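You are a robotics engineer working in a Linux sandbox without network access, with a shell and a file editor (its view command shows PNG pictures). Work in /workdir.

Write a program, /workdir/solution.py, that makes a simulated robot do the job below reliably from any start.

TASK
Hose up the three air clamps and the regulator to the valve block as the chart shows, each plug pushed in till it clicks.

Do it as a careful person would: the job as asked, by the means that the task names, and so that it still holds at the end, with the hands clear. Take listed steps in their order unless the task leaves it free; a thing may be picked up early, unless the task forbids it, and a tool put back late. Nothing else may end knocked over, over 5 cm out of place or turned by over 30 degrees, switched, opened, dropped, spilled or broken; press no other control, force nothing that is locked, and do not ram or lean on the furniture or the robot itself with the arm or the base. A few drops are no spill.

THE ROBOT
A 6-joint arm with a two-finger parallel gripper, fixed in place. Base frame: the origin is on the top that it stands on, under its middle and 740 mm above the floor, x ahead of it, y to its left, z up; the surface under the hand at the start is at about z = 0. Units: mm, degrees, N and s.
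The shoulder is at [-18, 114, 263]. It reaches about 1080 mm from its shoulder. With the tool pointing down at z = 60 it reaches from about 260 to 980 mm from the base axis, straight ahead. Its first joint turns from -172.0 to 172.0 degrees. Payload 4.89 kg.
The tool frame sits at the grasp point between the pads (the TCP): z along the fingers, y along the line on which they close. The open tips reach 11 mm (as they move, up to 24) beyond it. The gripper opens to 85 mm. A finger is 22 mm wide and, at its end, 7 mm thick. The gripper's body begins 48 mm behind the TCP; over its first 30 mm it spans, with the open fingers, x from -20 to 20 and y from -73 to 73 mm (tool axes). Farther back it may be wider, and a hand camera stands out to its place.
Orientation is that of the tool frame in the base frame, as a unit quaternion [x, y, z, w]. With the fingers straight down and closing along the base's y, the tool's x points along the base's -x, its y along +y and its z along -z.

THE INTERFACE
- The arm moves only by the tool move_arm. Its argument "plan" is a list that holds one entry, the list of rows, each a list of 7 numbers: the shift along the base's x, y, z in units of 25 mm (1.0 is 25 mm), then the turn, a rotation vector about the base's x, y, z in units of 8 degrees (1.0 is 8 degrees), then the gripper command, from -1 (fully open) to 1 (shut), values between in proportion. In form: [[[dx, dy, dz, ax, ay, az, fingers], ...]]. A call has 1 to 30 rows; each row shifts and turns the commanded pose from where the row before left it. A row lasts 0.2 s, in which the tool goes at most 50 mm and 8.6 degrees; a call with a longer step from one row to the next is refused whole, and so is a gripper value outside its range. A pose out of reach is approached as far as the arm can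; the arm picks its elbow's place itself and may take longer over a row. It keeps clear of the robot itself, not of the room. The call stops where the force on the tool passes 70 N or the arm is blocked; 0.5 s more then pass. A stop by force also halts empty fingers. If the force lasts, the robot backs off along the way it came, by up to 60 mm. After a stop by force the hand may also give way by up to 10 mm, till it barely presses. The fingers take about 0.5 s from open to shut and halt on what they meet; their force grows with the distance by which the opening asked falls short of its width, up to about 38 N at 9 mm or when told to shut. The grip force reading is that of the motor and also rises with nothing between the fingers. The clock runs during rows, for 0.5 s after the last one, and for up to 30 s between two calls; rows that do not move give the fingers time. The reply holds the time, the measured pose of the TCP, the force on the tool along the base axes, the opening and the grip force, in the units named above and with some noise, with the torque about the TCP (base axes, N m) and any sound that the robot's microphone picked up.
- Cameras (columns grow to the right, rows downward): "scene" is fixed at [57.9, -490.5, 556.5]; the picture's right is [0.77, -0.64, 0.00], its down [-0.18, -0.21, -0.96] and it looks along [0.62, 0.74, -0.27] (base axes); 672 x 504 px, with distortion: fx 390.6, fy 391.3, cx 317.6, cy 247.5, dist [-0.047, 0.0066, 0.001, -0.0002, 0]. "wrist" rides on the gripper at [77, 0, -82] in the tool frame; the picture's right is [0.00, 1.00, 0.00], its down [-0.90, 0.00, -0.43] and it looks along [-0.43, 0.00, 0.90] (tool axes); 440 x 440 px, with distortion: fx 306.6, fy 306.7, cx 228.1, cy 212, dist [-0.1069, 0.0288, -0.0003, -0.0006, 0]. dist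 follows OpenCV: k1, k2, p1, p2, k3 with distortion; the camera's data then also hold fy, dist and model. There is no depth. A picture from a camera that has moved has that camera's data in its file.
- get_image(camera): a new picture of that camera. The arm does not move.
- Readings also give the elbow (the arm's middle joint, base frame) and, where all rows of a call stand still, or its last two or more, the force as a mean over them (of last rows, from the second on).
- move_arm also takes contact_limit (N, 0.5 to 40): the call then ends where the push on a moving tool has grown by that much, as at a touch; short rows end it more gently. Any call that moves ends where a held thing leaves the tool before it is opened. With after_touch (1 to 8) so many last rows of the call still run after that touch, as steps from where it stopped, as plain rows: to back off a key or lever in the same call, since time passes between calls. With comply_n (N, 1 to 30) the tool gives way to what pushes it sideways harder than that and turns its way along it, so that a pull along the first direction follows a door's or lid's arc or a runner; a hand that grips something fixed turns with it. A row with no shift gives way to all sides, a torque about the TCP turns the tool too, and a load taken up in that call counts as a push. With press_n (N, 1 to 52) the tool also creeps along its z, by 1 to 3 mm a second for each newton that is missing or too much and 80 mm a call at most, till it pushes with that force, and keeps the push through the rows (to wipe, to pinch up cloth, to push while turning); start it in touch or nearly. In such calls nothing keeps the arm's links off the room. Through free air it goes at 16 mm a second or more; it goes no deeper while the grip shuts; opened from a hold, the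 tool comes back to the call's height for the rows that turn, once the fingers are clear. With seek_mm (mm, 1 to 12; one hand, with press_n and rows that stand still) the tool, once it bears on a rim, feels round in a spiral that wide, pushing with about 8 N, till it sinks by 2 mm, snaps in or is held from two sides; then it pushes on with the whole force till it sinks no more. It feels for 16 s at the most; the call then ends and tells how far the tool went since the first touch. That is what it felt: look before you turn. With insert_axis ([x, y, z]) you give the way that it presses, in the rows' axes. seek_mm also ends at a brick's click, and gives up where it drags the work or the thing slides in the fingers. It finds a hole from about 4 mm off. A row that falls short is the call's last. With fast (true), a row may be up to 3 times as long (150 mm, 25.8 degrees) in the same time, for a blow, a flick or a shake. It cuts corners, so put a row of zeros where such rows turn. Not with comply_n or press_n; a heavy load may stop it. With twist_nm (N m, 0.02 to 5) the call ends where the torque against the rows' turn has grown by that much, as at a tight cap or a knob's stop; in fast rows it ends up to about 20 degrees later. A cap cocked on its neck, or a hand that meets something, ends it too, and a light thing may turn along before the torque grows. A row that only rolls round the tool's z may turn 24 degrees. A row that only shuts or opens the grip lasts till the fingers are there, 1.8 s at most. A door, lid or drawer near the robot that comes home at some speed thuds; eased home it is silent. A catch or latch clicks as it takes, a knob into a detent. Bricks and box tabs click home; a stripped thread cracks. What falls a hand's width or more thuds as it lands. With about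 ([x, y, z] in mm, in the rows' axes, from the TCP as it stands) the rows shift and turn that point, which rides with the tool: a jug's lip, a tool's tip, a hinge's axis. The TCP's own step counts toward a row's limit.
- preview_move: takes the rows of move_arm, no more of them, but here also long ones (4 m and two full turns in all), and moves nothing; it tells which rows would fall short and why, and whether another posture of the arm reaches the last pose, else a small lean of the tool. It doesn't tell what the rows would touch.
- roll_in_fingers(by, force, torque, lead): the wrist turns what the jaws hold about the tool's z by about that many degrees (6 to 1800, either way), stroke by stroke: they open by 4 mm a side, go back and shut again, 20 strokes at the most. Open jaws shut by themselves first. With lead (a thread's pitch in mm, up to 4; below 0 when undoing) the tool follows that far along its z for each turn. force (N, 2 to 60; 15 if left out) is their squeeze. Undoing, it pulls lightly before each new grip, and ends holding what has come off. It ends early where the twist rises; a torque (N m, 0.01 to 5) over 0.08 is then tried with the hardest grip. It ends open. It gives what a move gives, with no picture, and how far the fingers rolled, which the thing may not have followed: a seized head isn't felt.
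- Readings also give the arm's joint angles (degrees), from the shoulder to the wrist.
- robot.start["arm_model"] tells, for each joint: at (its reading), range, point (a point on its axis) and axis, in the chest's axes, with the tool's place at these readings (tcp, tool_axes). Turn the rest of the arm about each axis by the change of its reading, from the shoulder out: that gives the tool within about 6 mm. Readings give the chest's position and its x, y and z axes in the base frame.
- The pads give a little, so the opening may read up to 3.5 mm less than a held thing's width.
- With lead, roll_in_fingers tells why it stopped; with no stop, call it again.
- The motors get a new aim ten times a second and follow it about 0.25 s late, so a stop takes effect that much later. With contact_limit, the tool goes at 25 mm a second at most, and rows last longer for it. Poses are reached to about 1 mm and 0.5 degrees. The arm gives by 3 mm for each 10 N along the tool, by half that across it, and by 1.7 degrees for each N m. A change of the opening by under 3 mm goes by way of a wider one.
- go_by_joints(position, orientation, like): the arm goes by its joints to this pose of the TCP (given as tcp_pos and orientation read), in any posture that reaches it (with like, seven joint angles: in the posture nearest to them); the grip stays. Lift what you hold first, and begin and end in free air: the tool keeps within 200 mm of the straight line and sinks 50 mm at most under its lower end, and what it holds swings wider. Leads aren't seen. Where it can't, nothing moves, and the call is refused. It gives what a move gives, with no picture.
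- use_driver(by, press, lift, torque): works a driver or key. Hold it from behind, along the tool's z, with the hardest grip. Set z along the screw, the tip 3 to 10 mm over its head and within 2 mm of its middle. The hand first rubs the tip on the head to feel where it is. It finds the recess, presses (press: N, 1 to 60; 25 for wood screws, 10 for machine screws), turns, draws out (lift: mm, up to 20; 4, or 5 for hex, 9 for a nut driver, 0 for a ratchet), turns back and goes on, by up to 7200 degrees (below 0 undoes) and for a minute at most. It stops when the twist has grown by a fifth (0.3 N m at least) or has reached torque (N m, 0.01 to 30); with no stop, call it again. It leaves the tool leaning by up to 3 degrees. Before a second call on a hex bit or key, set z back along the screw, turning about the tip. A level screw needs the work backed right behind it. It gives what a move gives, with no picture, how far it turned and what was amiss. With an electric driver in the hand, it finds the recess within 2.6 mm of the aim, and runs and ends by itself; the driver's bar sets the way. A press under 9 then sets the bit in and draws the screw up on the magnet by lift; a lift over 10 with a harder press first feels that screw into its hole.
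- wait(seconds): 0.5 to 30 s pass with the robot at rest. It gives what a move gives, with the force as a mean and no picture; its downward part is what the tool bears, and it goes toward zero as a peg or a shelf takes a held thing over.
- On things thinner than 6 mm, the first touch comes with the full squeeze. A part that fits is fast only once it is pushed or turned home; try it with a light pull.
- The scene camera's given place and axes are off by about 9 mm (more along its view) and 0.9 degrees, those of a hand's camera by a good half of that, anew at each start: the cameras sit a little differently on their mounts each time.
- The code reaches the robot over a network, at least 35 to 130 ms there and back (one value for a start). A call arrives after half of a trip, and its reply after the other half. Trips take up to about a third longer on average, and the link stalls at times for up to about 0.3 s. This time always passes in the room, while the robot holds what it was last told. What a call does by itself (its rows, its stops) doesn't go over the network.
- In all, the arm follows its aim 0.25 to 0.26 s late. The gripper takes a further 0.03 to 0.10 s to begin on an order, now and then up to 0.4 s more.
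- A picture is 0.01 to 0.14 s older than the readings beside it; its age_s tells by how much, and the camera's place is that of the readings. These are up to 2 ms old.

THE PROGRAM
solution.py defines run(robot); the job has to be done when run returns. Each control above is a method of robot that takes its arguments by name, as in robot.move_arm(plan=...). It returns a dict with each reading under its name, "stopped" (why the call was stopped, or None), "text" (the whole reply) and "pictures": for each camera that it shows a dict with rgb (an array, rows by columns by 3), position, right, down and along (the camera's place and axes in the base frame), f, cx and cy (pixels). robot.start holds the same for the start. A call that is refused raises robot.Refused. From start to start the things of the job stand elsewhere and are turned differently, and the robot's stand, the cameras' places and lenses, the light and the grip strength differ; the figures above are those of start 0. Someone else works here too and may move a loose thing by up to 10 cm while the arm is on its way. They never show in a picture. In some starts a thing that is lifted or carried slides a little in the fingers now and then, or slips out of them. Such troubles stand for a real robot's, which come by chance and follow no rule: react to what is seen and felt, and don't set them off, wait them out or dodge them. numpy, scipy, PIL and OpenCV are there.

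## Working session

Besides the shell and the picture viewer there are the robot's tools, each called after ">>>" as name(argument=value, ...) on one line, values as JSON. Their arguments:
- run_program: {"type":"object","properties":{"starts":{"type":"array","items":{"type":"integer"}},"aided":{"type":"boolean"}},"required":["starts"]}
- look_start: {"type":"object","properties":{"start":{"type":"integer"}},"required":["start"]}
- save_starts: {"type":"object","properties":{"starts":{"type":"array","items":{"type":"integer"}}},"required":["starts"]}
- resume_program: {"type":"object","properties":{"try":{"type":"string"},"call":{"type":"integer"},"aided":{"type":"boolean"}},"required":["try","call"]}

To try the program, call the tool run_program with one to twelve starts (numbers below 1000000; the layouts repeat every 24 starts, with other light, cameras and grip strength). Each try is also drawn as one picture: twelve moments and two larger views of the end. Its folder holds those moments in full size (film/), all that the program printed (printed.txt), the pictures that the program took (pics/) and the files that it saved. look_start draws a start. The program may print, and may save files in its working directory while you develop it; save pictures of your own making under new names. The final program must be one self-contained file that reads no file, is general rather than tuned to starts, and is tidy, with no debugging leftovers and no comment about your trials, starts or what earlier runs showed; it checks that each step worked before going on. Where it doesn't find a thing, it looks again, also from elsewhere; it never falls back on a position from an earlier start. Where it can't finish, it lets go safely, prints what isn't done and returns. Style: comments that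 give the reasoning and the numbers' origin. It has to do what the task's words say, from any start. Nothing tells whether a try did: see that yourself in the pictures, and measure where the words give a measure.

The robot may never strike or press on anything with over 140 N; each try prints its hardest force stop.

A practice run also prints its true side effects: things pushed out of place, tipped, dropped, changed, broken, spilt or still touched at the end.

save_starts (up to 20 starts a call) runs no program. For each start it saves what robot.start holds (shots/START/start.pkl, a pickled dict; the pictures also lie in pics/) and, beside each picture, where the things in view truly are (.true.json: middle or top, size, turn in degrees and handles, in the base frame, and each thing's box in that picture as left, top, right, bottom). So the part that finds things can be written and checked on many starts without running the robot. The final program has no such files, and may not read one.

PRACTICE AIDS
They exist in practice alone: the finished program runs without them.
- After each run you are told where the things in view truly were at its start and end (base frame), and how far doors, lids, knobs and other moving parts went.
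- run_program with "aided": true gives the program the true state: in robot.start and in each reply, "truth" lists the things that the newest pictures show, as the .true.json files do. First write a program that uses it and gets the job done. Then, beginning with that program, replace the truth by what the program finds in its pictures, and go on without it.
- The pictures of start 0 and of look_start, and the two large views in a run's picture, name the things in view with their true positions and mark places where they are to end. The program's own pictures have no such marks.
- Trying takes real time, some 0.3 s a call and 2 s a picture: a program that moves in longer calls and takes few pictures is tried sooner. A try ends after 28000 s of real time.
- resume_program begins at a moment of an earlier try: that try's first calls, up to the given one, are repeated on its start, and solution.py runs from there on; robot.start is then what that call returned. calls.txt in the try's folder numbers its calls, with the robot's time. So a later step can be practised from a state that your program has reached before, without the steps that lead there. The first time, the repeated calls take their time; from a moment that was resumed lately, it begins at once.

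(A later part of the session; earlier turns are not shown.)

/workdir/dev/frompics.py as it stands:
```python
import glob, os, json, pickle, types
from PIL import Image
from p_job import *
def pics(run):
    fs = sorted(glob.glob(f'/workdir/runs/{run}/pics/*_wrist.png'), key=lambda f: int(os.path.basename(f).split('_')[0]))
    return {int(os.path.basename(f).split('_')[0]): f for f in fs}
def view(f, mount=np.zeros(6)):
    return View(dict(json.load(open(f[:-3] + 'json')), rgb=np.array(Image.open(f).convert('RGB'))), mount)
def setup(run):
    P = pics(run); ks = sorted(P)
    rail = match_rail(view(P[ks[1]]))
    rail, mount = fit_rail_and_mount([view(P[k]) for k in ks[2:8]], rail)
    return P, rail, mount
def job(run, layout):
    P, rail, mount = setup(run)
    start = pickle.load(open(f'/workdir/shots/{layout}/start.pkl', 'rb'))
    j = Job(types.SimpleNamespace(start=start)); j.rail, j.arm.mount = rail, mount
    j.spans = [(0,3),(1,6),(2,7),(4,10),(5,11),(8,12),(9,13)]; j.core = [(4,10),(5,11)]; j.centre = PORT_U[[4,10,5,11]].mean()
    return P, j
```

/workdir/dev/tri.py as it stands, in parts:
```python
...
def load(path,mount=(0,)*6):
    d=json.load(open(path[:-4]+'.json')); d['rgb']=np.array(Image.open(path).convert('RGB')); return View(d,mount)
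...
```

>>> run_program(starts=[564,565,566,567,568,569,570,571,572,573,574,575])

```text
start 564: the program ran to its end; ended at 1139 s after 641 calls; force stops 0; side effects: none; picture: runs/043_start564/film.png
truly, at the start (base frame, mm): red air hose middle [370.0, 103.0, 4.0]; red hose plug middle [243.0, 131.0, 8.0], turned 67.0 degrees; red hose plug middle [262.0, 174.0, 8.0], turned 67.0 degrees; blue air hose middle [382.0, 285.0, 6.0]; blue hose plug middle [264.0, 241.0, 9.0], turned -64.0 degrees; blue hose plug middle [259.0, 280.0, 8.0], turned -94.0 degrees; yellow air hose middle [366.0, 350.0, 6.0]; yellow hose plug middle [239.0, 342.0, 8.0], turned 83.0 degrees; yellow hose plug middle [240.0, 384.0, 8.0], turned 84.0 degrees; blue air hose middle [337.0, 444.0, 4.0]; blue hose plug middle [216.0, 489.0, 8.0], turned 59.0 degrees; blue hose plug middle [241.0, 529.0, 8.0], turned 59.0 degrees; yellow air hose middle [360.0, 690.0, 13.0]; yellow hose plug middle [277.0, 596.0, 9.0], turned -35.0 degrees; yellow hose plug middle [253.0, 624.0, 9.0], turned -62.0 degrees; blue air hose middle [351.0, 629.0, 8.0]
truly, at the end (base frame, mm): red air hose middle [289.0, 300.0, 42.0]; red hose plug middle [169.0, 205.0, 50.0], turned 91.0 degrees; red hose plug middle [169.0, 392.0, 50.0], turned 90.0 degrees; blue air hose middle [285.0, 393.0, 42.0]; blue hose plug middle [169.0, 500.0, 50.0], turned -91.0 degrees; blue hose plug middle [169.0, 287.0, 50.0], turned -89.0 degrees; yellow air hose middle [285.0, 430.0, 37.0]; yellow hose plug middle [169.0, 323.0, 50.0], turned 91.0 degrees; yellow hose plug middle [169.0, 536.0, 50.0], turned 90.0 degrees; blue air hose middle [277.0, 545.0, 34.0]; blue hose plug middle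 [169.0, 428.0, 50.0], turned 91.0 degrees; blue hose plug middle [170.0, 677.0, 50.0], turned 89.0 degrees; yellow air hose middle [256.0, 581.0, 41.0]; yellow hose plug middle [169.0, 712.0, 50.0], turned -92.0 degrees; yellow hose plug middle [169.0, 464.0, 50.0], turned -90.0 degrees; blue air hose middle [282.0, 664.0, 36.0]
All 7 hoses are connected as the chart shows, and every plug has clicked.

start 565: the program ran to its end; ended at 1307 s after 720 calls; force stops 0; side effects: none; picture: runs/043_start565/film.png
truly, at the start (base frame, mm): red air hose middle [163.0, -276.0, 4.0]; red hose plug middle [223.0, -162.0, 8.0], turned -39.0 degrees; red hose plug middle [260.0, -191.0, 8.0], turned -39.0 degrees; blue air hose middle [283.0, -304.0, 6.0]; blue hose plug middle [286.0, -179.0, 9.0], turned -177.0 degrees; blue hose plug middle [327.0, -188.0, 8.0], turned 155.0 degrees; yellow air hose middle [416.0, -349.0, 4.0]; yellow hose plug middle [403.0, -220.0, 8.0], turned -5.0 degrees; yellow hose plug middle [456.0, -225.0, 8.0], turned -8.0 degrees; blue air hose middle [548.0, -334.0, 4.0]; blue hose plug middle [537.0, -205.0, 8.0], turned -5.0 degrees; blue hose plug middle [583.0, -209.0, 8.0], turned -5.0 degrees; yellow air hose middle [664.0, -361.0, 4.0]; yellow hose plug middle [631.0, -236.0, 8.0], turned 4.0 degrees; yellow hose plug middle [678.0, -232.0, 8.0], turned 4.0 degrees; blue air hose middle [756.0, -395.0, 4.0]
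truly, at the end (base frame, mm): red air hose middle [350.0, -238.0, 39.0]; red hose plug middle [255.0, -119.0, 50.0], turned 0.0 degrees; red hose plug middle [442.0, -119.0, 50.0], turned 0.0 degrees; blue air hose middle [443.0, -235.0, 41.0]; blue hose plug middle [550.0, -119.0, 50.0], turned 179.0 degrees; blue hose plug middle [337.0, -120.0, 50.0], turned 180.0 degrees; yellow air hose middle [480.0, -235.0, 37.0]; yellow hose plug middle [373.0, -119.0, 50.0], turned 1.0 degrees; yellow hose plug middle [586.0, -119.0, 50.0], turned -1.0 degrees; blue air hose middle [602.0, -228.0, 33.0]; blue hose plug middle [478.0, -119.0, 50.0], turned 1.0 degrees; blue hose plug middle [727.0, -119.0, 50.0], turned -1.0 degrees; yellow air hose middle [638.0, -229.0, 35.0]; yellow hose plug middle [514.0, -119.0, 50.0], turned 1.0 degrees; yellow hose plug middle [763.0, -119.0, 50.0], turned -1.0 degrees; blue air hose middle [724.0, -236.0, 36.0]
All 7 hoses are connected as the chart shows, and every plug has clicked.

start 566: the program ran to its end; ended at 1348 s after 744 calls; force stops 0; side effects: none; picture: runs/043_start566/film.png
truly, at the start (base frame, mm): red air hose middle [450.0, 163.0, 4.0]; red hose plug middle [326.0, 199.0, 8.0], turned 64.0 degrees; red hose plug middle [342.0, 232.0, 8.0], turned 68.0 degrees; blue air hose middle [390.0, 285.0, 4.0]; blue hose plug middle [269.0, 322.0, 8.0], turned 62.0 degrees; blue hose plug middle [285.0, 364.0, 8.0], turned 62.0 degrees; yellow air hose middle [469.0, 482.0, 4.0]; yellow hose plug middle [346.0, 443.0, 8.0], turned 97.0 degrees; yellow hose plug middle [341.0, 489.0, 8.0], turned 97.0 degrees; blue air hose middle [412.0, 598.0, 4.0]; blue hose plug middle [292.0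, 548.0, 8.0], turned 102.0 degrees; blue hose plug middle [283.0, 594.0, 8.0], turned 102.0 degrees; yellow air hose middle [408.0, 692.0, 11.0]; yellow hose plug middle [291.0, 649.0, 9.0], turned -64.0 degrees; yellow hose plug middle [284.0, 675.0, 8.0], turned -89.0 degrees; blue air hose middle [409.0, 720.0, 5.0]
truly, at the end (base frame, mm): red air hose middle [338.0, 350.0, 39.0]; red hose plug middle [219.0, 255.0, 50.0], turned 91.0 degrees; red hose plug middle [219.0, 442.0, 50.0], turned 90.0 degrees; blue air hose middle [335.0, 445.0, 39.0]; blue hose plug middle [219.0, 337.0, 50.0], turned 92.0 degrees; blue hose plug middle [219.0, 550.0, 50.0], turned 89.0 degrees; yellow air hose middle [333.0, 485.0, 34.0]; yellow hose plug middle [219.0, 373.0, 50.0], turned 91.0 degrees; yellow hose plug middle [219.0, 586.0, 50.0], turned 89.0 degrees; blue air hose middle [328.0, 604.0, 32.0]; blue hose plug middle [219.0, 478.0, 50.0], turned 91.0 degrees; yellow air hose middle [328.0, 643.0, 33.0]; yellow hose plug middle [219.0, 514.0, 50.0], turned -90.0 degrees; blue air hose middle [336.0, 724.0, 41.0]; blue hose plug middle [219.0, 622.0, 50.0], turned -90.0 degrees; yellow air hose middle [336.0, 761.0, 41.0]
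All 7 hoses are connected as the chart shows, and every plug has clicked.

start 567: the program ran to its end; ended at 0 s after 0 calls; force stops 0; side effects: none; picture: runs/043_start567/film.png
truly, at the start (base frame, mm): red air hose middle [470.0, 341.0, 9.0]; red hose plug middle [353.0, 283.0, 8.0], turned 105.0 degrees; red hose plug middle [341.0, 338.0, 9.0], turned 103.0 degrees; blue air hose middle [396.0, 338.0, 10.0]; blue hose plug middle [271.0, 333.0, 8.0], turned 81.0 degrees; blue hose plug middle [276.0, 380.0, 8.0], turned 82.0 degrees; yellow air hose middle [436.0, 433.0, 4.0]; yellow hose plug middle [307.0, 427.0, 8.0], turned 82.0 degrees; yellow hose plug middle [313.0, 474.0, 8.0], turned 82.0 degrees; blue air hose middle [430.0, 582.0, 4.0]; blue hose plug middle [308.0, 540.0, 8.0], turned 99.0 degrees; blue hose plug middle [301.0, 587.0, 8.0], turned 99.0 degrees; yellow air hose middle [410.0, 703.0, 16.0]; yellow hose plug middle [300.0, 641.0, 8.0], turned 109.0 degrees; yellow hose plug middle [284.0, 685.0, 8.0], turned 109.0 degrees; blue air hose middle [474.0, 679.0, 4.0]
truly, at the end (base frame, mm): red air hose middle [470.0, 341.0, 9.0]; red hose plug middle [353.0, 283.0, 8.0], turned 105.0 degrees; red hose plug middle [341.0, 338.0, 9.0], turned 103.0 degrees; blue air hose middle [396.0, 338.0, 10.0]; blue hose plug middle [271.0, 333.0, 8.0], turned 81.0 degrees; blue hose plug middle [276.0, 380.0, 8.0], turned 82.0 degrees; yellow air hose middle [436.0, 433.0, 4.0]; yellow hose plug middle [307.0, 427.0, 8.0], turned 82.0 degrees; yellow hose plug middle [313.0, 474.0, 8.0], turned 82.0 degrees; blue air hose middle [430.0, 582.0, 4.0]; blue hose plug middle [308.0, 540.0, 8.0], turned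 99.0 degrees; blue hose plug middle [301.0, 587.0, 8.0], turned 99.0 degrees; yellow air hose middle [410.0, 703.0, 16.0]; yellow hose plug middle [300.0, 641.0, 8.0], turned 109.0 degrees; yellow hose plug middle [284.0, 685.0, 8.0], turned 109.0 degrees; blue air hose middle [474.0, 679.0, 4.0]
Stopped early: the ports were not found
Not done: no hose is connected.

start 568: the program ran to its end; ended at 1341 s after 739 calls; force stops 0; side effects: none; picture: runs/043_start568/film.png
truly, at the start (base frame, mm): red air hose middle [383.0, 216.0, 4.0]; red hose plug middle [268.0, 156.0, 8.0], turned 107.0 degrees; red hose plug middle [254.0, 201.0, 8.0], turned 107.0 degrees; blue air hose middle [445.0, 374.0, 4.0]; blue hose plug middle [320.0, 341.0, 8.0], turned 94.0 degrees; blue hose plug middle [317.0, 384.0, 8.0], turned 97.0 degrees; yellow air hose middle [378.0, 404.0, 7.0]; yellow hose plug middle [257.0, 374.0, 10.0], turned -68.0 degrees; yellow hose plug middle [254.0, 406.0, 8.0], turned -96.0 degrees; blue air hose middle [360.0, 466.0, 6.0]; blue hose plug middle [237.0, 495.0, 8.0], turned 66.0 degrees; blue hose plug middle [245.0, 524.0, 8.0], turned 72.0 degrees; yellow air hose middle [383.0, 666.0, 8.0]; yellow hose plug middle [317.0, 561.0, 9.0], turned -27.0 degrees; yellow hose plug middle [280.0, 592.0, 8.0], turned -56.0 degrees; blue air hose middle [350.0, 682.0, 12.0]
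truly, at the end (base frame, mm): red air hose middle [289.0, 299.0, 42.0]; red hose plug middle [169.0, 205.0, 50.0], turned 90.0 degrees; red hose plug middle [169.0, 392.0, 50.0], turned 90.0 degrees; blue air hose middle [285.0, 396.0, 43.0]; blue hose plug middle [169.0, 287.0, 50.0], turned 91.0 degrees; blue hose plug middle [169.0, 500.0, 50.0], turned 90.0 degrees; yellow air hose middle [284.0, 429.0, 38.0]; yellow hose plug middle [169.0, 536.0, 50.0], turned -91.0 degrees; yellow hose plug middle [169.0, 323.0, 50.0], turned -89.0 degrees; blue air hose middle [278.0, 551.0, 33.0]; blue hose plug middle [169.0, 428.0, 50.0], turned 91.0 degrees; blue hose plug middle [169.0, 677.0, 50.0], turned 89.0 degrees; yellow air hose middle [277.0, 602.0, 34.0]; yellow hose plug middle [169.0, 465.0, 50.0], turned -88.0 degrees; blue air hose middle [277.0, 663.0, 40.0]; blue hose plug middle [169.0, 572.0, 50.0], turned -91.0 degrees
All 7 hoses are connected as the chart shows, and every plug has clicked.

start 569: the program ran to its end; ended at 2474 s after 1404 calls; force stops 0; side effects: none; picture: runs/043_start569/film.png
truly, at the start (base frame, mm): red air hose middle [215.0, -255.0, 4.0]; red hose plug middle [186.0, -129.0, 8.0], turned 2.0 degrees; red hose plug middle [233.0, -128.0, 8.0], turned 2.0 degrees; blue air hose middle [366.0, -330.0, 4.0]; blue hose plug middle [325.0, -208.0, 8.0], turned 8.0 degrees; blue hose plug middle [372.0, -202.0, 8.0], turned 8.0 degrees; yellow air hose middle [449.0, -282.0, 4.0]; yellow hose plug middle [441.0, -153.0, 8.0], turned -7.0 degrees; yellow hose plug middle [487.0, -158.0, 8.0], turned -7.0 degrees; blue air hose middle [576.0, -244.0, 4.0]; blue hose plug middle [554.0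, -117.0, 8.0], turned 0.0 degrees; blue hose plug middle [601.0, -117.0, 8.0], turned 0.0 degrees; yellow air hose middle [752.0, -259.0, 19.0]; yellow hose plug middle [667.0, -166.0, 9.0], turned -122.0 degrees; yellow hose plug middle [690.0, -151.0, 8.0], turned -150.0 degrees; blue air hose middle [814.0, -297.0, 19.0]
truly, at the end (base frame, mm): red air hose middle [348.0, -188.0, 39.0]; red hose plug middle [255.0, -69.0, 50.0], turned 0.0 degrees; red hose plug middle [442.0, -69.0, 50.0], turned -1.0 degrees; blue air hose middle [444.0, -185.0, 38.0]; blue hose plug middle [337.0, -69.0, 50.0], turned 1.0 degrees; blue hose plug middle [550.0, -69.0, 50.0], turned -1.0 degrees; yellow air hose middle [480.0, -184.0, 35.0]; yellow hose plug middle [373.0, -69.0, 50.0], turned 1.0 degrees; yellow hose plug middle [586.0, -69.0, 50.0], turned -1.0 degrees; blue air hose middle [595.0, -175.0, 29.0]; blue hose plug middle [478.0, -69.0, 50.0], turned 1.0 degrees; blue hose plug middle [727.0, -70.0, 50.0], turned -1.0 degrees; yellow air hose middle [627.0, -166.0, 29.0]; yellow hose plug middle [762.0, -70.0, 50.0], turned 178.0 degrees; yellow hose plug middle [515.0, -69.0, 50.0], turned -179.0 degrees; blue air hose middle [705.0, -158.0, 39.0]
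Not done: 3B to WHITE OPEN

start 570: the program ran to its end; ended at 1186 s after 696 calls; force stops 0; side effects: none; picture: runs/043_start570/film.png
truly, at the start (base frame, mm): red air hose middle [180.0, -304.0, 4.0]; red hose plug middle [192.0, -176.0, 8.0], turned -16.0 degrees; red hose plug middle [237.0, -189.0, 8.0], turned -16.0 degrees; blue air hose middle [320.0, -332.0, 4.0]; blue hose plug middle [328.0, -203.0, 8.0], turned -14.0 degrees; blue hose plug middle [374.0, -215.0, 8.0], turned -14.0 degrees; yellow air hose middle [441.0, -312.0, 6.0]; yellow hose plug middle [461.0, -188.0, 9.0], turned 175.0 degrees; yellow hose plug middle [497.0, -200.0, 8.0], turned 150.0 degrees; blue air hose middle [588.0, -246.0, 4.0]; blue hose plug middle [576.0, -120.0, 8.0], turned -3.0 degrees; blue hose plug middle [595.0, -119.0, 8.0], turned 6.0 degrees; yellow air hose middle [656.0, -262.0, 4.0]; yellow hose plug middle [654.0, -133.0, 8.0], turned -10.0 degrees; yellow hose plug middle [701.0, -141.0, 8.0], turned -10.0 degrees; blue air hose middle [817.0, -268.0, 4.0]
truly, at the end (base frame, mm): red air hose middle [350.0, -189.0, 43.0]; red hose plug middle [255.0, -69.0, 50.0], turned 1.0 degrees; red hose plug middle [442.0, -69.0, 50.0], turned 0.0 degrees; blue air hose middle [445.0, -185.0, 38.0]; blue hose plug middle [337.0, -69.0, 50.0], turned 0.0 degrees; blue hose plug middle [550.0, -69.0, 50.0], turned -1.0 degrees; yellow air hose middle [479.0, -185.0, 38.0]; yellow hose plug middle [586.0, -69.0, 50.0], turned 179.0 degrees; yellow hose plug middle [373.0, -70.0, 50.0], turned -179.0 degrees; blue air hose middle [602.0, -178.0, 32.0]; blue hose plug middle [478.0, -69.0, 50.0], turned 1.0 degrees;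 blue hose plug middle [727.0, -69.0, 50.0], turned -1.0 degrees; yellow air hose middle [637.0, -178.0, 34.0]; yellow hose plug middle [514.0, -69.0, 50.0], turned 1.0 degrees; yellow hose plug middle [762.0, -69.0, 50.0], turned -2.0 degrees; blue air hose middle [724.0, -185.0, 35.0]
All 7 hoses are connected as the chart shows, and every plug has clicked.

start 571: the program ran to its end; ended at 1087 s after 626 calls; force stops 0; side effects: none; picture: runs/043_start571/film.png
truly, at the start (base frame, mm): red air hose middle [204.0, -292.0, 4.0]; red hose plug middle [226.0, -164.0, 8.0], turned -20.0 degrees; red hose plug middle [270.0, -181.0, 8.0], turned -20.0 degrees; blue air hose middle [421.0, -353.0, 4.0]; blue hose plug middle [329.0, -262.0, 8.0], turned 35.0 degrees; blue hose plug middle [368.0, -236.0, 8.0], turned 35.0 degrees; yellow air hose middle [345.0, -278.0, 14.0]; yellow hose plug middle [382.0, -160.0, 8.0], turned -22.0 degrees; yellow hose plug middle [426.0, -177.0, 8.0], turned -22.0 degrees; blue air hose middle [554.0, -308.0, 4.0]; blue hose plug middle [498.0, -191.0, 8.0], turned 15.0 degrees; blue hose plug middle [544.0, -179.0, 8.0], turned 15.0 degrees; yellow air hose middle [689.0, -332.0, 4.0]; yellow hose plug middle [656.0, -207.0, 8.0], turned 4.0 degrees; yellow hose plug middle [703.0, -204.0, 8.0], turned 4.0 degrees; blue air hose middle [760.0, -332.0, 4.0]
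truly, at the end (base frame, mm): red air hose middle [349.0, -238.0, 40.0]; red hose plug middle [255.0, -119.0, 50.0], turned 0.0 degrees; red hose plug middle [442.0, -119.0, 50.0], turned 0.0 degrees; blue air hose middle [443.0, -235.0, 38.0]; blue hose plug middle [337.0, -119.0, 50.0], turned 1.0 degrees; blue hose plug middle [550.0, -119.0, 50.0], turned -1.0 degrees; yellow air hose middle [473.0, -235.0, 38.0]; yellow hose plug middle [374.0, -119.0, 50.0], turned 1.0 degrees; yellow hose plug middle [586.0, -119.0, 50.0], turned -1.0 degrees; blue air hose middle [603.0, -228.0, 33.0]; blue hose plug middle [478.0, -119.0, 50.0], turned 1.0 degrees; yellow air hose middle [637.0, -228.0, 31.0]; yellow hose plug middle [514.0, -119.0, 50.0], turned 1.0 degrees; blue air hose middle [725.0, -236.0, 38.0]; blue hose plug middle [622.0, -119.0, 50.0], turned 1.0 degrees; yellow air hose middle [760.0, -236.0, 40.0]
All 7 hoses are connected as the chart shows, and every plug has clicked.

start 572: the program ran to its end; ended at 1563 s after 891 calls; force stops 0; side effects: none; picture: runs/043_start572/film.png
truly, at the start (base frame, mm): red air hose middle [201.0, -324.0, 4.0]; red hose plug middle [209.0, -195.0, 8.0], turned -14.0 degrees; red hose plug middle [254.0, -207.0, 8.0], turned -14.0 degrees; blue air hose middle [277.0, -308.0, 4.0]; blue hose plug middle [303.0, -182.0, 8.0], turned -22.0 degrees; blue hose plug middle [347.0, -200.0, 8.0], turned -22.0 degrees; yellow air hose middle [490.0, -364.0, 4.0]; yellow hose plug middle [432.0, -249.0, 8.0], turned 16.0 degrees; yellow hose plug middle [477.0, -236.0, 8.0], turned 16.0 degrees; blue air hose middle [606.0, -323.0, 7.0]; blue hose plug middle [537.0, -213.0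, 8.0], turned 23.0 degrees; blue hose plug middle [579.0, -199.0, 8.0], turned 23.0 degrees; yellow air hose middle [673.0, -344.0, 6.0]; yellow hose plug middle [656.0, -220.0, 8.0], turned -4.0 degrees; yellow hose plug middle [691.0, -215.0, 8.0], turned 1.0 degrees; blue air hose middle [742.0, -302.0, 4.0]
truly, at the end (base frame, mm): red air hose middle [348.0, -238.0, 38.0]; red hose plug middle [255.0, -119.0, 50.0], turned 0.0 degrees; red hose plug middle [442.0, -119.0, 50.0], turned -1.0 degrees; blue air hose middle [445.0, -234.0, 36.0]; blue hose plug middle [337.0, -119.0, 50.0], turned 1.0 degrees; blue hose plug middle [550.0, -119.0, 50.0], turned 0.0 degrees; yellow air hose middle [485.0, -231.0, 32.0]; yellow hose plug middle [373.0, -119.0, 50.0], turned 1.0 degrees; yellow hose plug middle [586.0, -119.0, 50.0], turned 0.0 degrees; blue air hose middle [602.0, -228.0, 33.0]; blue hose plug middle [478.0, -119.0, 50.0], turned 1.0 degrees; blue hose plug middle [726.0, -119.0, 50.0], turned -1.0 degrees; yellow air hose middle [637.0, -228.0, 33.0]; yellow hose plug middle [514.0, -119.0, 50.0], turned 1.0 degrees; yellow hose plug middle [763.0, -119.0, 50.0], turned -1.0 degrees; blue air hose middle [721.0, -234.0, 29.0]
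All 7 hoses are connected as the chart shows, and every plug has clicked.

start 573: the program ran to its end; ended at 1054 s after 592 calls; force stops 0; side effects: none; picture: runs/043_start573/film.png
truly, at the start (base frame, mm): red air hose middle [208.0, -286.0, 4.0]; red hose plug middle [214.0, -157.0, 8.0], turned -13.0 degrees; red hose plug middle [260.0, -168.0, 8.0], turned -13.0 degrees; blue air hose middle [413.0, -392.0, 9.0]; blue hose plug middle [327.0, -301.0, 10.0], turned -129.0 degrees; blue hose plug middle [359.0, -279.0, 8.0], turned -160.0 degrees; yellow air hose middle [417.0, -394.0, 9.0]; yellow hose plug middle [440.0, -269.0, 8.0], turned -21.0 degrees; yellow hose plug middle [484.0, -282.0, 8.0], turned -22.0 degrees; blue air hose middle [524.0, -300.0, 4.0]; blue hose plug middle [504.0, -170.0, 8.0], turned -10.0 degrees; blue hose plug middle [550.0, -178.0, 8.0], turned -10.0 degrees; yellow air hose middle [647.0, -341.0, 4.0]; yellow hose plug middle [657.0, -213.0, 8.0], turned -15.0 degrees; yellow hose plug middle [702.0, -225.0, 8.0], turned -15.0 degrees; blue air hose middle [771.0, -347.0, 4.0]
truly, at the end (base frame, mm): red air hose middle [350.0, -239.0, 44.0]; red hose plug middle [255.0, -119.0, 50.0], turned 1.0 degrees; red hose plug middle [442.0, -119.0, 50.0], turned 0.0 degrees; blue air hose middle [443.0, -234.0, 40.0]; blue hose plug middle [550.0, -119.0, 50.0], turned 179.0 degrees; blue hose plug middle [337.0, -119.0, 50.0], turned -179.0 degrees; yellow air hose middle [478.0, -234.0, 34.0]; yellow hose plug middle [373.0, -119.0, 50.0], turned 1.0 degrees; yellow hose plug middle [586.0, -119.0, 50.0], turned -1.0 degrees; blue air hose middle [608.0, -228.0, 34.0]; blue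 hose plug middle [478.0, -119.0, 50.0], turned 1.0 degrees; blue hose plug middle [726.0, -119.0, 50.0], turned -2.0 degrees; yellow air hose middle [638.0, -228.0, 32.0]; yellow hose plug middle [514.0, -119.0, 50.0], turned 1.0 degrees; yellow hose plug middle [763.0, -119.0, 50.0], turned -1.0 degrees; blue air hose middle [725.0, -236.0, 37.0]
All 7 hoses are connected as the chart shows, and every plug has clicked.

start 574: the program ran to its end; ended at 2394 s after 1362 calls; force stops 0; side effects: none; picture: runs/043_start574/film.png
truly, at the start (base frame, mm): red air hose middle [176.0, -308.0, 4.0]; red hose plug middle [200.0, -181.0, 8.0], turned -21.0 degrees; red hose plug middle [244.0, -199.0, 8.0], turned -21.0 degrees; blue air hose middle [328.0, -309.0, 4.0]; blue hose plug middle [311.0, -181.0, 8.0], turned -3.0 degrees; blue hose plug middle [358.0, -184.0, 8.0], turned -3.0 degrees; yellow air hose middle [466.0, -280.0, 4.0]; yellow hose plug middle [410.0, -164.0, 8.0], turned 15.0 degrees; yellow hose plug middle [456.0, -152.0, 8.0], turned 15.0 degrees; blue air hose middle [563.0, -259.0, 6.0]; blue hose plug middle [540.0, -130.0, 8.0], turned 0.0 degrees; blue hose plug middle [598.0, -135.0, 8.0], turned -5.0 degrees; yellow air hose middle [578.0, -291.0, 9.0]; yellow hose plug middle [643.0, -183.0, 9.0], turned -40.0 degrees; yellow hose plug middle [671.0, -202.0, 9.0], turned -38.0 degrees; blue air hose middle [833.0, -312.0, 9.0]
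truly, at the end (base frame, mm): red air hose middle [350.0, -188.0, 38.0]; red hose plug middle [255.0, -69.0, 50.0], turned 1.0 degrees; red hose plug middle [442.0, -69.0, 50.0], turned 0.0 degrees; blue air hose middle [444.0, -185.0, 38.0]; blue hose plug middle [337.0, -69.0, 50.0], turned 1.0 degrees; blue hose plug middle [550.0, -69.0, 50.0], turned -1.0 degrees; yellow air hose middle [480.0, -184.0, 35.0]; yellow hose plug middle [373.0, -69.0, 50.0], turned 1.0 degrees; yellow hose plug middle [586.0, -69.0, 50.0], turned -1.0 degrees; blue air hose middle [608.0, -174.0, 28.0]; blue hose plug middle [478.0, -69.0, 50.0], turned 1.0 degrees; yellow air hose middle [633.0, -172.0, 26.0]; yellow hose plug middle [514.0, -69.0, 50.0], turned 1.0 degrees; blue air hose middle [705.0, -176.0, 44.0]; blue hose plug middle [622.0, -69.0, 50.0], turned -180.0 degrees; yellow air hose middle [711.0, -188.0, 34.0]
Not done: 3B to WHITE OPEN

start 575: the program ran to its end; ended at 1351 s after 720 calls; force stops 0; side effects: none; picture: runs/043_start575/film.png
truly, at the start (base frame, mm): red air hose middle [391.0, 253.0, 6.0]; red hose plug middle [294.0, 170.0, 8.0], turned 123.0 degrees; red hose plug middle [282.0, 188.0, 8.0], turned 128.0 degrees; blue air hose middle [339.0, 240.0, 10.0]; blue hose plug middle [219.0, 272.0, 9.0], turned -98.0 degrees; blue hose plug middle [226.0, 297.0, 8.0], turned -122.0 degrees; yellow air hose middle [304.0, 391.0, 4.0]; yellow hose plug middle [176.0, 374.0, 8.0], turned 87.0 degrees; yellow hose plug middle [178.0, 421.0, 8.0], turned 87.0 degrees; blue air hose middle [304.0, 525.0, 17.0]; blue hose plug middle [190.0, 467.0, 9.0], turned 98.0 degrees; blue hose plug middle [175.0, 521.0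, 8.0], turned 100.0 degrees; yellow air hose middle [298.0, 631.0, 7.0]; yellow hose plug middle [187.0, 570.0, 8.0], turned 112.0 degrees; yellow hose plug middle [171.0, 614.0, 8.0], turned 112.0 degrees; blue air hose middle [383.0, 587.0, 6.0]
truly, at the end (base frame, mm): red air hose middle [238.0, 311.0, 42.0]; red hose plug middle [119.0, 205.0, 50.0], turned 91.0 degrees; red hose plug middle [119.0, 392.0, 50.0], turned 89.0 degrees; blue air hose middle [215.0, 399.0, 43.0]; blue hose plug middle [119.0, 500.0, 50.0], turned -91.0 degrees; blue hose plug middle [120.0, 288.0, 50.0], turned -88.0 degrees; yellow air hose middle [234.0, 429.0, 35.0]; yellow hose plug middle [119.0, 323.0, 50.0], turned 91.0 degrees; yellow hose plug middle [119.0, 536.0, 50.0], turned 89.0 degrees; blue air hose middle [228.0, 550.0, 35.0]; blue hose plug middle [119.0, 428.0, 50.0], turned 92.0 degrees; blue hose plug middle [119.0, 677.0, 50.0], turned 90.0 degrees; yellow air hose middle [230.0, 586.0, 33.0]; yellow hose plug middle [119.0, 464.0, 50.0], turned 91.0 degrees; yellow hose plug middle [119.0, 713.0, 50.0], turned 89.0 degrees; blue air hose middle [234.0, 673.0, 32.0]
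All 7 hoses are connected as the chart shows, and every plug has clicked.
```

>>> save_starts(starts=[567])

```text
shots/567: start.pkl, pics/000_scene.true.json, pics/000_wrist.true.json
```

```bash
cd /workdir; cat dev/p_kin.py; python3 - <<'E'
import cv2, numpy as np
a=[cv2.imread(f'/workdir/runs/043_start{s}/film.png')[600:] for s in (569,574)]
cv2.imwrite('/tmp/m.png', np.vstack(a))
E
for s in 569 574; do ls runs/043_start$s/pics | grep wrist.png | sed 's/_wrist.png//' | sort -n | tr '\n' ' '; echo; done
```

```text
from p_base import *  #DEV


class Kinematics:
    """The arm's joints for a tool pose, to tell in advance how far it has to stretch."""

    def __init__(self, start):
        model = start["arm_model"]
        self.real = [i for i, axis in enumerate(model["axis"]) if np.any(axis)]
        self.rest, self.range, self.points, self.axes = (
            np.array(model[key], float)[self.real] for key in ("at", "range", "point", "axis"))
        chest = np.array(start["chest position"], float)
        self.points += chest
        self.tcp, self.tool = model["tcp"] + chest, np.array(model["tool_axes"], float).T

    def chain(self, joints):
        """Points on the joints' axes, the axes, and the tool's place and axes."""
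        turn, shift, points, axes = np.eye(3), np.zeros(3), [], []
        for point, axis, angle in zip(self.points, self.axes, np.radians(joints - self.rest)):
            points.append(turn @ point + shift)
            axes.append(turn @ axis)
            step = cv2.Rodrigues(axes[-1] * angle)[0]
            turn, shift = step @ turn, step @ (shift - points[-1]) + points[-1]
        return np.array(points), np.array(axes), turn @ self.tcp + shift, turn @ self.tool

    def solve(self, pose, joints):
        """Joints for the pose in the posture of the given ones, or None (damped Newton steps)."""
        wanted = pose[1].as_matrix()
        for _ in range(60):
            points, axes, tcp, tool = self.chain(joints)
            miss = np.r_[(pose[0] - tcp) / 300, cv2.Rodrigues(wanted @ tool.T)[0].ravel()]
            if np.linalg.norm(miss) < 1e-3:
                return joints
            jacobian = np.c_[np.cross(axes, tcp - points) / 300, axes].T
            step = np.degrees(jacobian.T @ np.linalg.solve(jacobian @ jacobian.T + 2e-3 * np.eye(6), miss))
            joints = np.clip(joints + step / max(1, abs(step).max() / 20), *self.range.T)
        return None
000 002 005 007 009 012 014 016 019 021 023 026 046 048 050 053 055 057 060 062 064 067 069 071 074 076 078 081 083 085 088 090 092 106 122 124 126 129 131 133 135 138 140 161 163 165 167 169 171 187 189 191 193 195 197 210 223 225 228 230 232 234 246 261 263 265 267 269 271 283 299 301 303 305 307 309 324 326 329 331 333 335 350 352 354 356 358 360 371 373 375 377 379 381 396 398 400 403 405 407 425 427 429 431 433 435 452 454 456 458 460 462 480 482 484 499 501 503 505 507 509 529 532 534 536 538 540 552 566 568 570 572 574 576 589 618 620 622 624 626 628 645 659 661 663 665 667 669 685 687 689 691 693 695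 714 716 718 720 722 724 738 740 742 744 746 748 766 768 770 772 774 776 796 798 800 802 804 806 822 824 826 828 830 832 848 850 852 854 856 858 872 874 876 878 880 882 893 895 897 899 902 904 917 932 934 936 938 940 942 944 946 948 960 976 978 980 982 984 986 999 1014 1016 1018 1020 1022 1024 1036 1050 1052 1054 1056 1058 1060 1072 1085 1088 1090 1092 1094 1096 1108 1121 1123 1125 1127 1129 1131 1133 1135 1137 1139 1141 1143 1145 1147 1149 1159 1161 1163 1165 1167 1169 1182 1184 1186 1188 1190 1192 1211 1213 1215 1217 1219 1221 1236 1238 1240 1242 1244 1246 1266 1268 1270 1272 1274 1276 1286 1288 1290 1292 1294 1296 1311 1313 1315 1317 1319 1321 1339 1341 1343 1345 1347 1349 1367 1369 1371 1373 1375 1377 1392 1395 1397 1399 1401 1403 1405 1407 1409 1411 1413 1415 1419 1421 1423 1425 1427 1429 1433 1435 1437 1439 1441 1443 1447 1449 1451 1453 1455 1457 1461 1463 1465 1467 1469 1471 1473 1475 1477 
000 003 005 007 010 012 014 017 019 022 024 026 029 031 033 036 038 040 060 062 064 067 069 071 074 076 078 081 083 085 088 090 092 095 097 099 113 129 131 133 135 138 140 142 144 146 161 184 186 188 190 193 195 209 231 233 235 237 239 241 263 265 267 269 271 273 285 299 301 303 306 308 310 323 337 339 341 343 345 347 360 362 364 366 368 370 382 396 398 400 402 404 406 423 425 427 429 431 433 448 450 452 454 456 458 476 491 493 495 497 499 501 521 523 525 527 529 531 544 546 548 550 552 554 556 558 560 564 566 568 571 573 575 587 589 591 593 595 597 599 601 603 608 610 612 614 616 618 622 624 626 628 630 632 637 639 641 643 645 647 659 661 663 665 667 669 681 694 696 698 700 702 704 717 729 731 733 735 737 739 752 770 773 775 777 779 781 795 810 812 814 816 818 820 832 846 848 850 852 854 856 868 881 883 885 901 903 905 907 909 911 913 915 917 919 921 923 925 927 929 933 936 938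 940 942 944 961 963 965 967 969 971 992 994 996 998 1000 1002 1022 1024 1026 1029 1031 1033 1044 1046 1048 1050 1052 1054 1068 1070 1072 1074 1076 1078 1103 1105 1107 1109 1111 1113 1128 1130 1132 1134 1137 1139 1159 1161 1163 1178 1180 1182 1184 1186 1188 1190 1192 1195 1197 1199 1201 1203 1205 1207 1222 1224 1226 1228 1230 1232 1249 1251 1253 1255 1257 1259 1275 1277 1279 1281 1283 1285 1302 1304 1306 1308 1310 1312 1327 1329 1331 1333 1335 1337 1341 1343 1345 1347 1349 1351 1369 1371 1373 1375 1377 1379 1383 1385 1387 1389 1391 1393 1398 1400 1402 1417 1419 1421 1423 1425 1427 1429 1431 1433 
```

View /tmp/m.png

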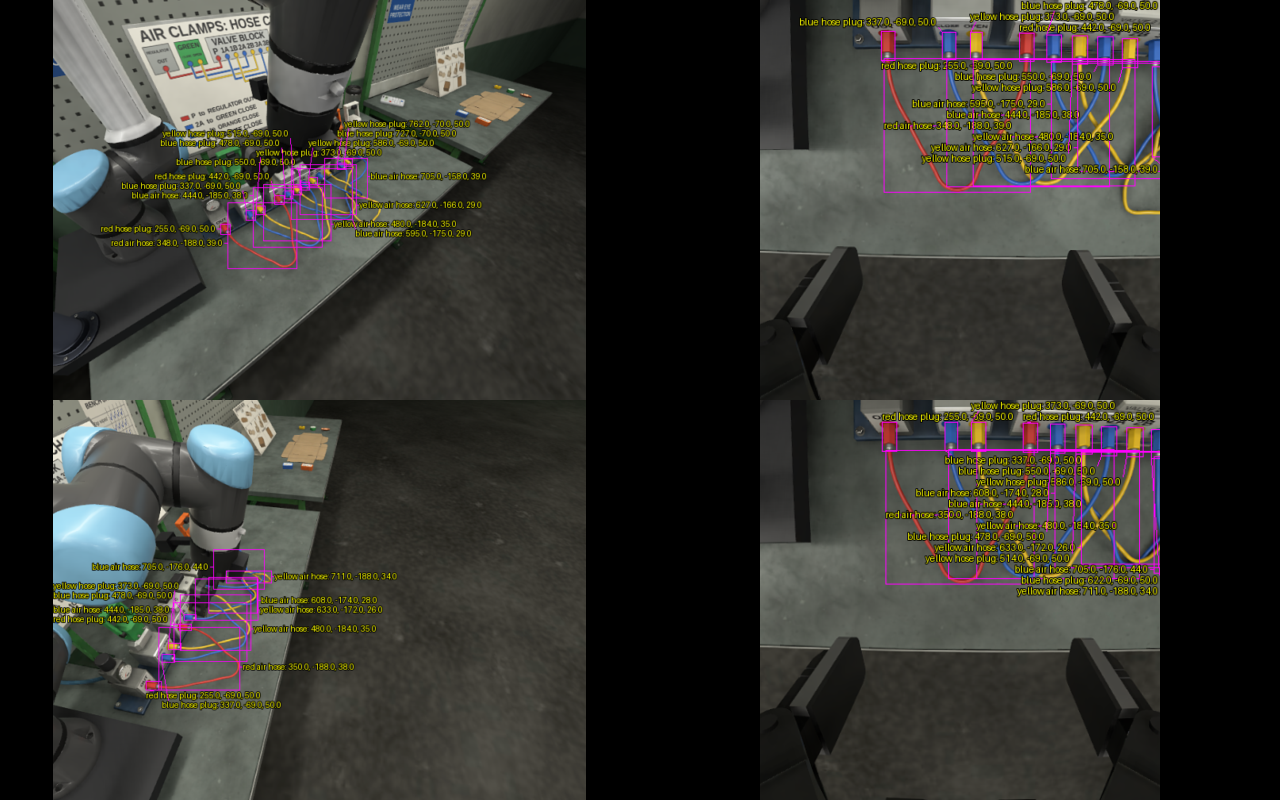

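```bash
cd /workdir/dev; cat > t_567.py <<'E'
from frompics import *
for n in (567, 15):
    st = pickle.load(open(f'/workdir/shots/{n}/start.pkl', 'rb'))
    print({k: v for k, v in st.items() if k not in ('pictures', 'text')})
E
python3 t_567.py; cat > pick.py <<'E'
import sys, cv2, numpy as np
run, out, size = sys.argv[1], sys.argv[2], int(sys.argv[3])
ims = []
for k in sys.argv[4:]:
    im = cv2.imread(f'/workdir/runs/{run}/pics/{int(k):03d}_wrist.png')[:320, 40:400]
    im = cv2.resize(im, (size, size * 320 // 360), interpolation=cv2.INTER_AREA)
    cv2.putText(im, k, (2, 14), 0, 0.5, (0, 255, 0), 1); ims.append(im)
cols = 1540 // size
while len(ims) % cols: ims.append(np.zeros_like(ims[0]))
cv2.imwrite(out, np.vstack([np.hstack(ims[i:i + cols]) for i in range(0, len(ims), cols)]))
E
python3 pick.py 043_start569 /tmp/a.png 300 622 663 689 718 742 770 800 826 852 876 897 1163 1186 1215 1240 1270 1290 1315 1343 1371 1397 1403 1451 1465 1471
python3 pick.py 043_start574 /tmp/b.png 300 495 525 548 554 568 591 612 641 663 885 905 938 965 996 1026 1048 1072 1107 1132 1163 1182 1226 1279 1331 1421
```

```text
{'stopped': None, 'clock': 0.0, 'tcp_pos': [-114.6, 459.9, 498.0], 'orientation': [0.0, 1.0, 0.001, -0.002], 'ft_force': [-0.3, 0.3, -0.3], 'wrist_torque': [-0.01, 0.0, 0.05], 'opening': 85.3, 'grasp_force': 0.0, 'joint angles': [94.9, 27.1, 0.0, 48.4, 255.6, -89.8, -85.1], 'elbow': [35.0, 191.2, 643.2], 'chest position': [0.1, 0.1, 263.1], 'chest axes': [[1.0, -0.0002, 0.0], [0.0002, 1.0, 0.0], [0.0, 0.0, 1.0]], 'arm_model': {'at': [94.91, 27.06, 0.0, 48.39, 255.56, -89.84, -85.07], 'range': [[-170.0, 170.0], [-95.0, 112.0], [0.0, 0.0], [2.0, 164.0], [-66.0, 273.0], [-170.0, 170.0], [-175.0, 175.0]], 'point': [[60.0, 0.0, 0.0], [-77.5, -11.8, 0.0], [-77.5, -11.8, 0.0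], [36.5, 192.0, 378.5], [4.0, 570.0, 477.0], [-122.5, 559.2, 477.0], [-114.2, 459.7, 376.8]], 'axis': [[0.0, 0.0, 1.0], [-0.9963, -0.0855, 0.0], [0.0, 0.0, 0.0], [-0.9963, -0.0855, 0.0], [0.9963, 0.0855, 0.0], [-0.0855, 0.9963, 0.002], [-0.0029, 0.0017, -1.0]], 'slides': [False, False, False, False, False, False, False], 'tcp': [-114.7, 460.0, 234.8], 'tool_axes': [[-1.0, 0.0004, 0.0029], [0.0004, 1.0, 0.0017], [-0.0029, 0.0017, -1.0]]}}
{'stopped': None, 'clock': 0.0, 'tcp_pos': [402.6, 390.8, 368.9], 'orientation': [0.001, 1.0, 0.0, 0.0], 'ft_force': [-0.3, -1.9, -0.5], 'wrist_torque': [0.0, -0.02, -0.03], 'opening': 85.2, 'grasp_force': 0.1, 'joint angles': [33.8, 2.4, 0.0, 98.9, 101.3, 90.0, 33.9], 'elbow': [73.7, 15.5, 687.4], 'chest position': [-0.1, -0.0, 262.8], 'chest axes': [[1.0, -0.0002, 0.0], [0.0002, 1.0, 0.0], [0.0, 0.0, 1.0]], 'arm_model': {'at': [33.84, 2.38, 0.0, 98.9, 101.3, 89.98, 33.91], 'range': [[-170.0, 170.0], [-95.0, 112.0], [0.0, 0.0], [2.0, 164.0], [-66.0, 273.0], [-170.0, 170.0], [-175.0, 175.0]], 'point': [[60.0, 0.0, 0.0], [-16.8, 114.6, 0.0], [-16.8, 114.6, 0.0], [70.8, 15.7, 424.7], [390.1, 229.7, 347.9], [319.4, 335.2, 347.9], [402.4, 390.9, 248.0]], 'axis': [[0.0, 0.0, 1.0], [-0.5569, 0.8306, 0.0], [0.0, 0.0, 0.0], [-0.5569, 0.8306, 0.0], [0.5569, -0.8306, 0.0], [-0.8306, -0.5569, -0.0003], [0.0, 0.0004, -1.0]], 'slides': [False, False, False, False, False, False, False], 'tcp': [402.4, 391.0, 105.9], 'tool_axes': [[-1.0, 0.0012, 0.0], [0.0012, 1.0, 0.0004], [0.0, 0.0004, -1.0]]}}
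```

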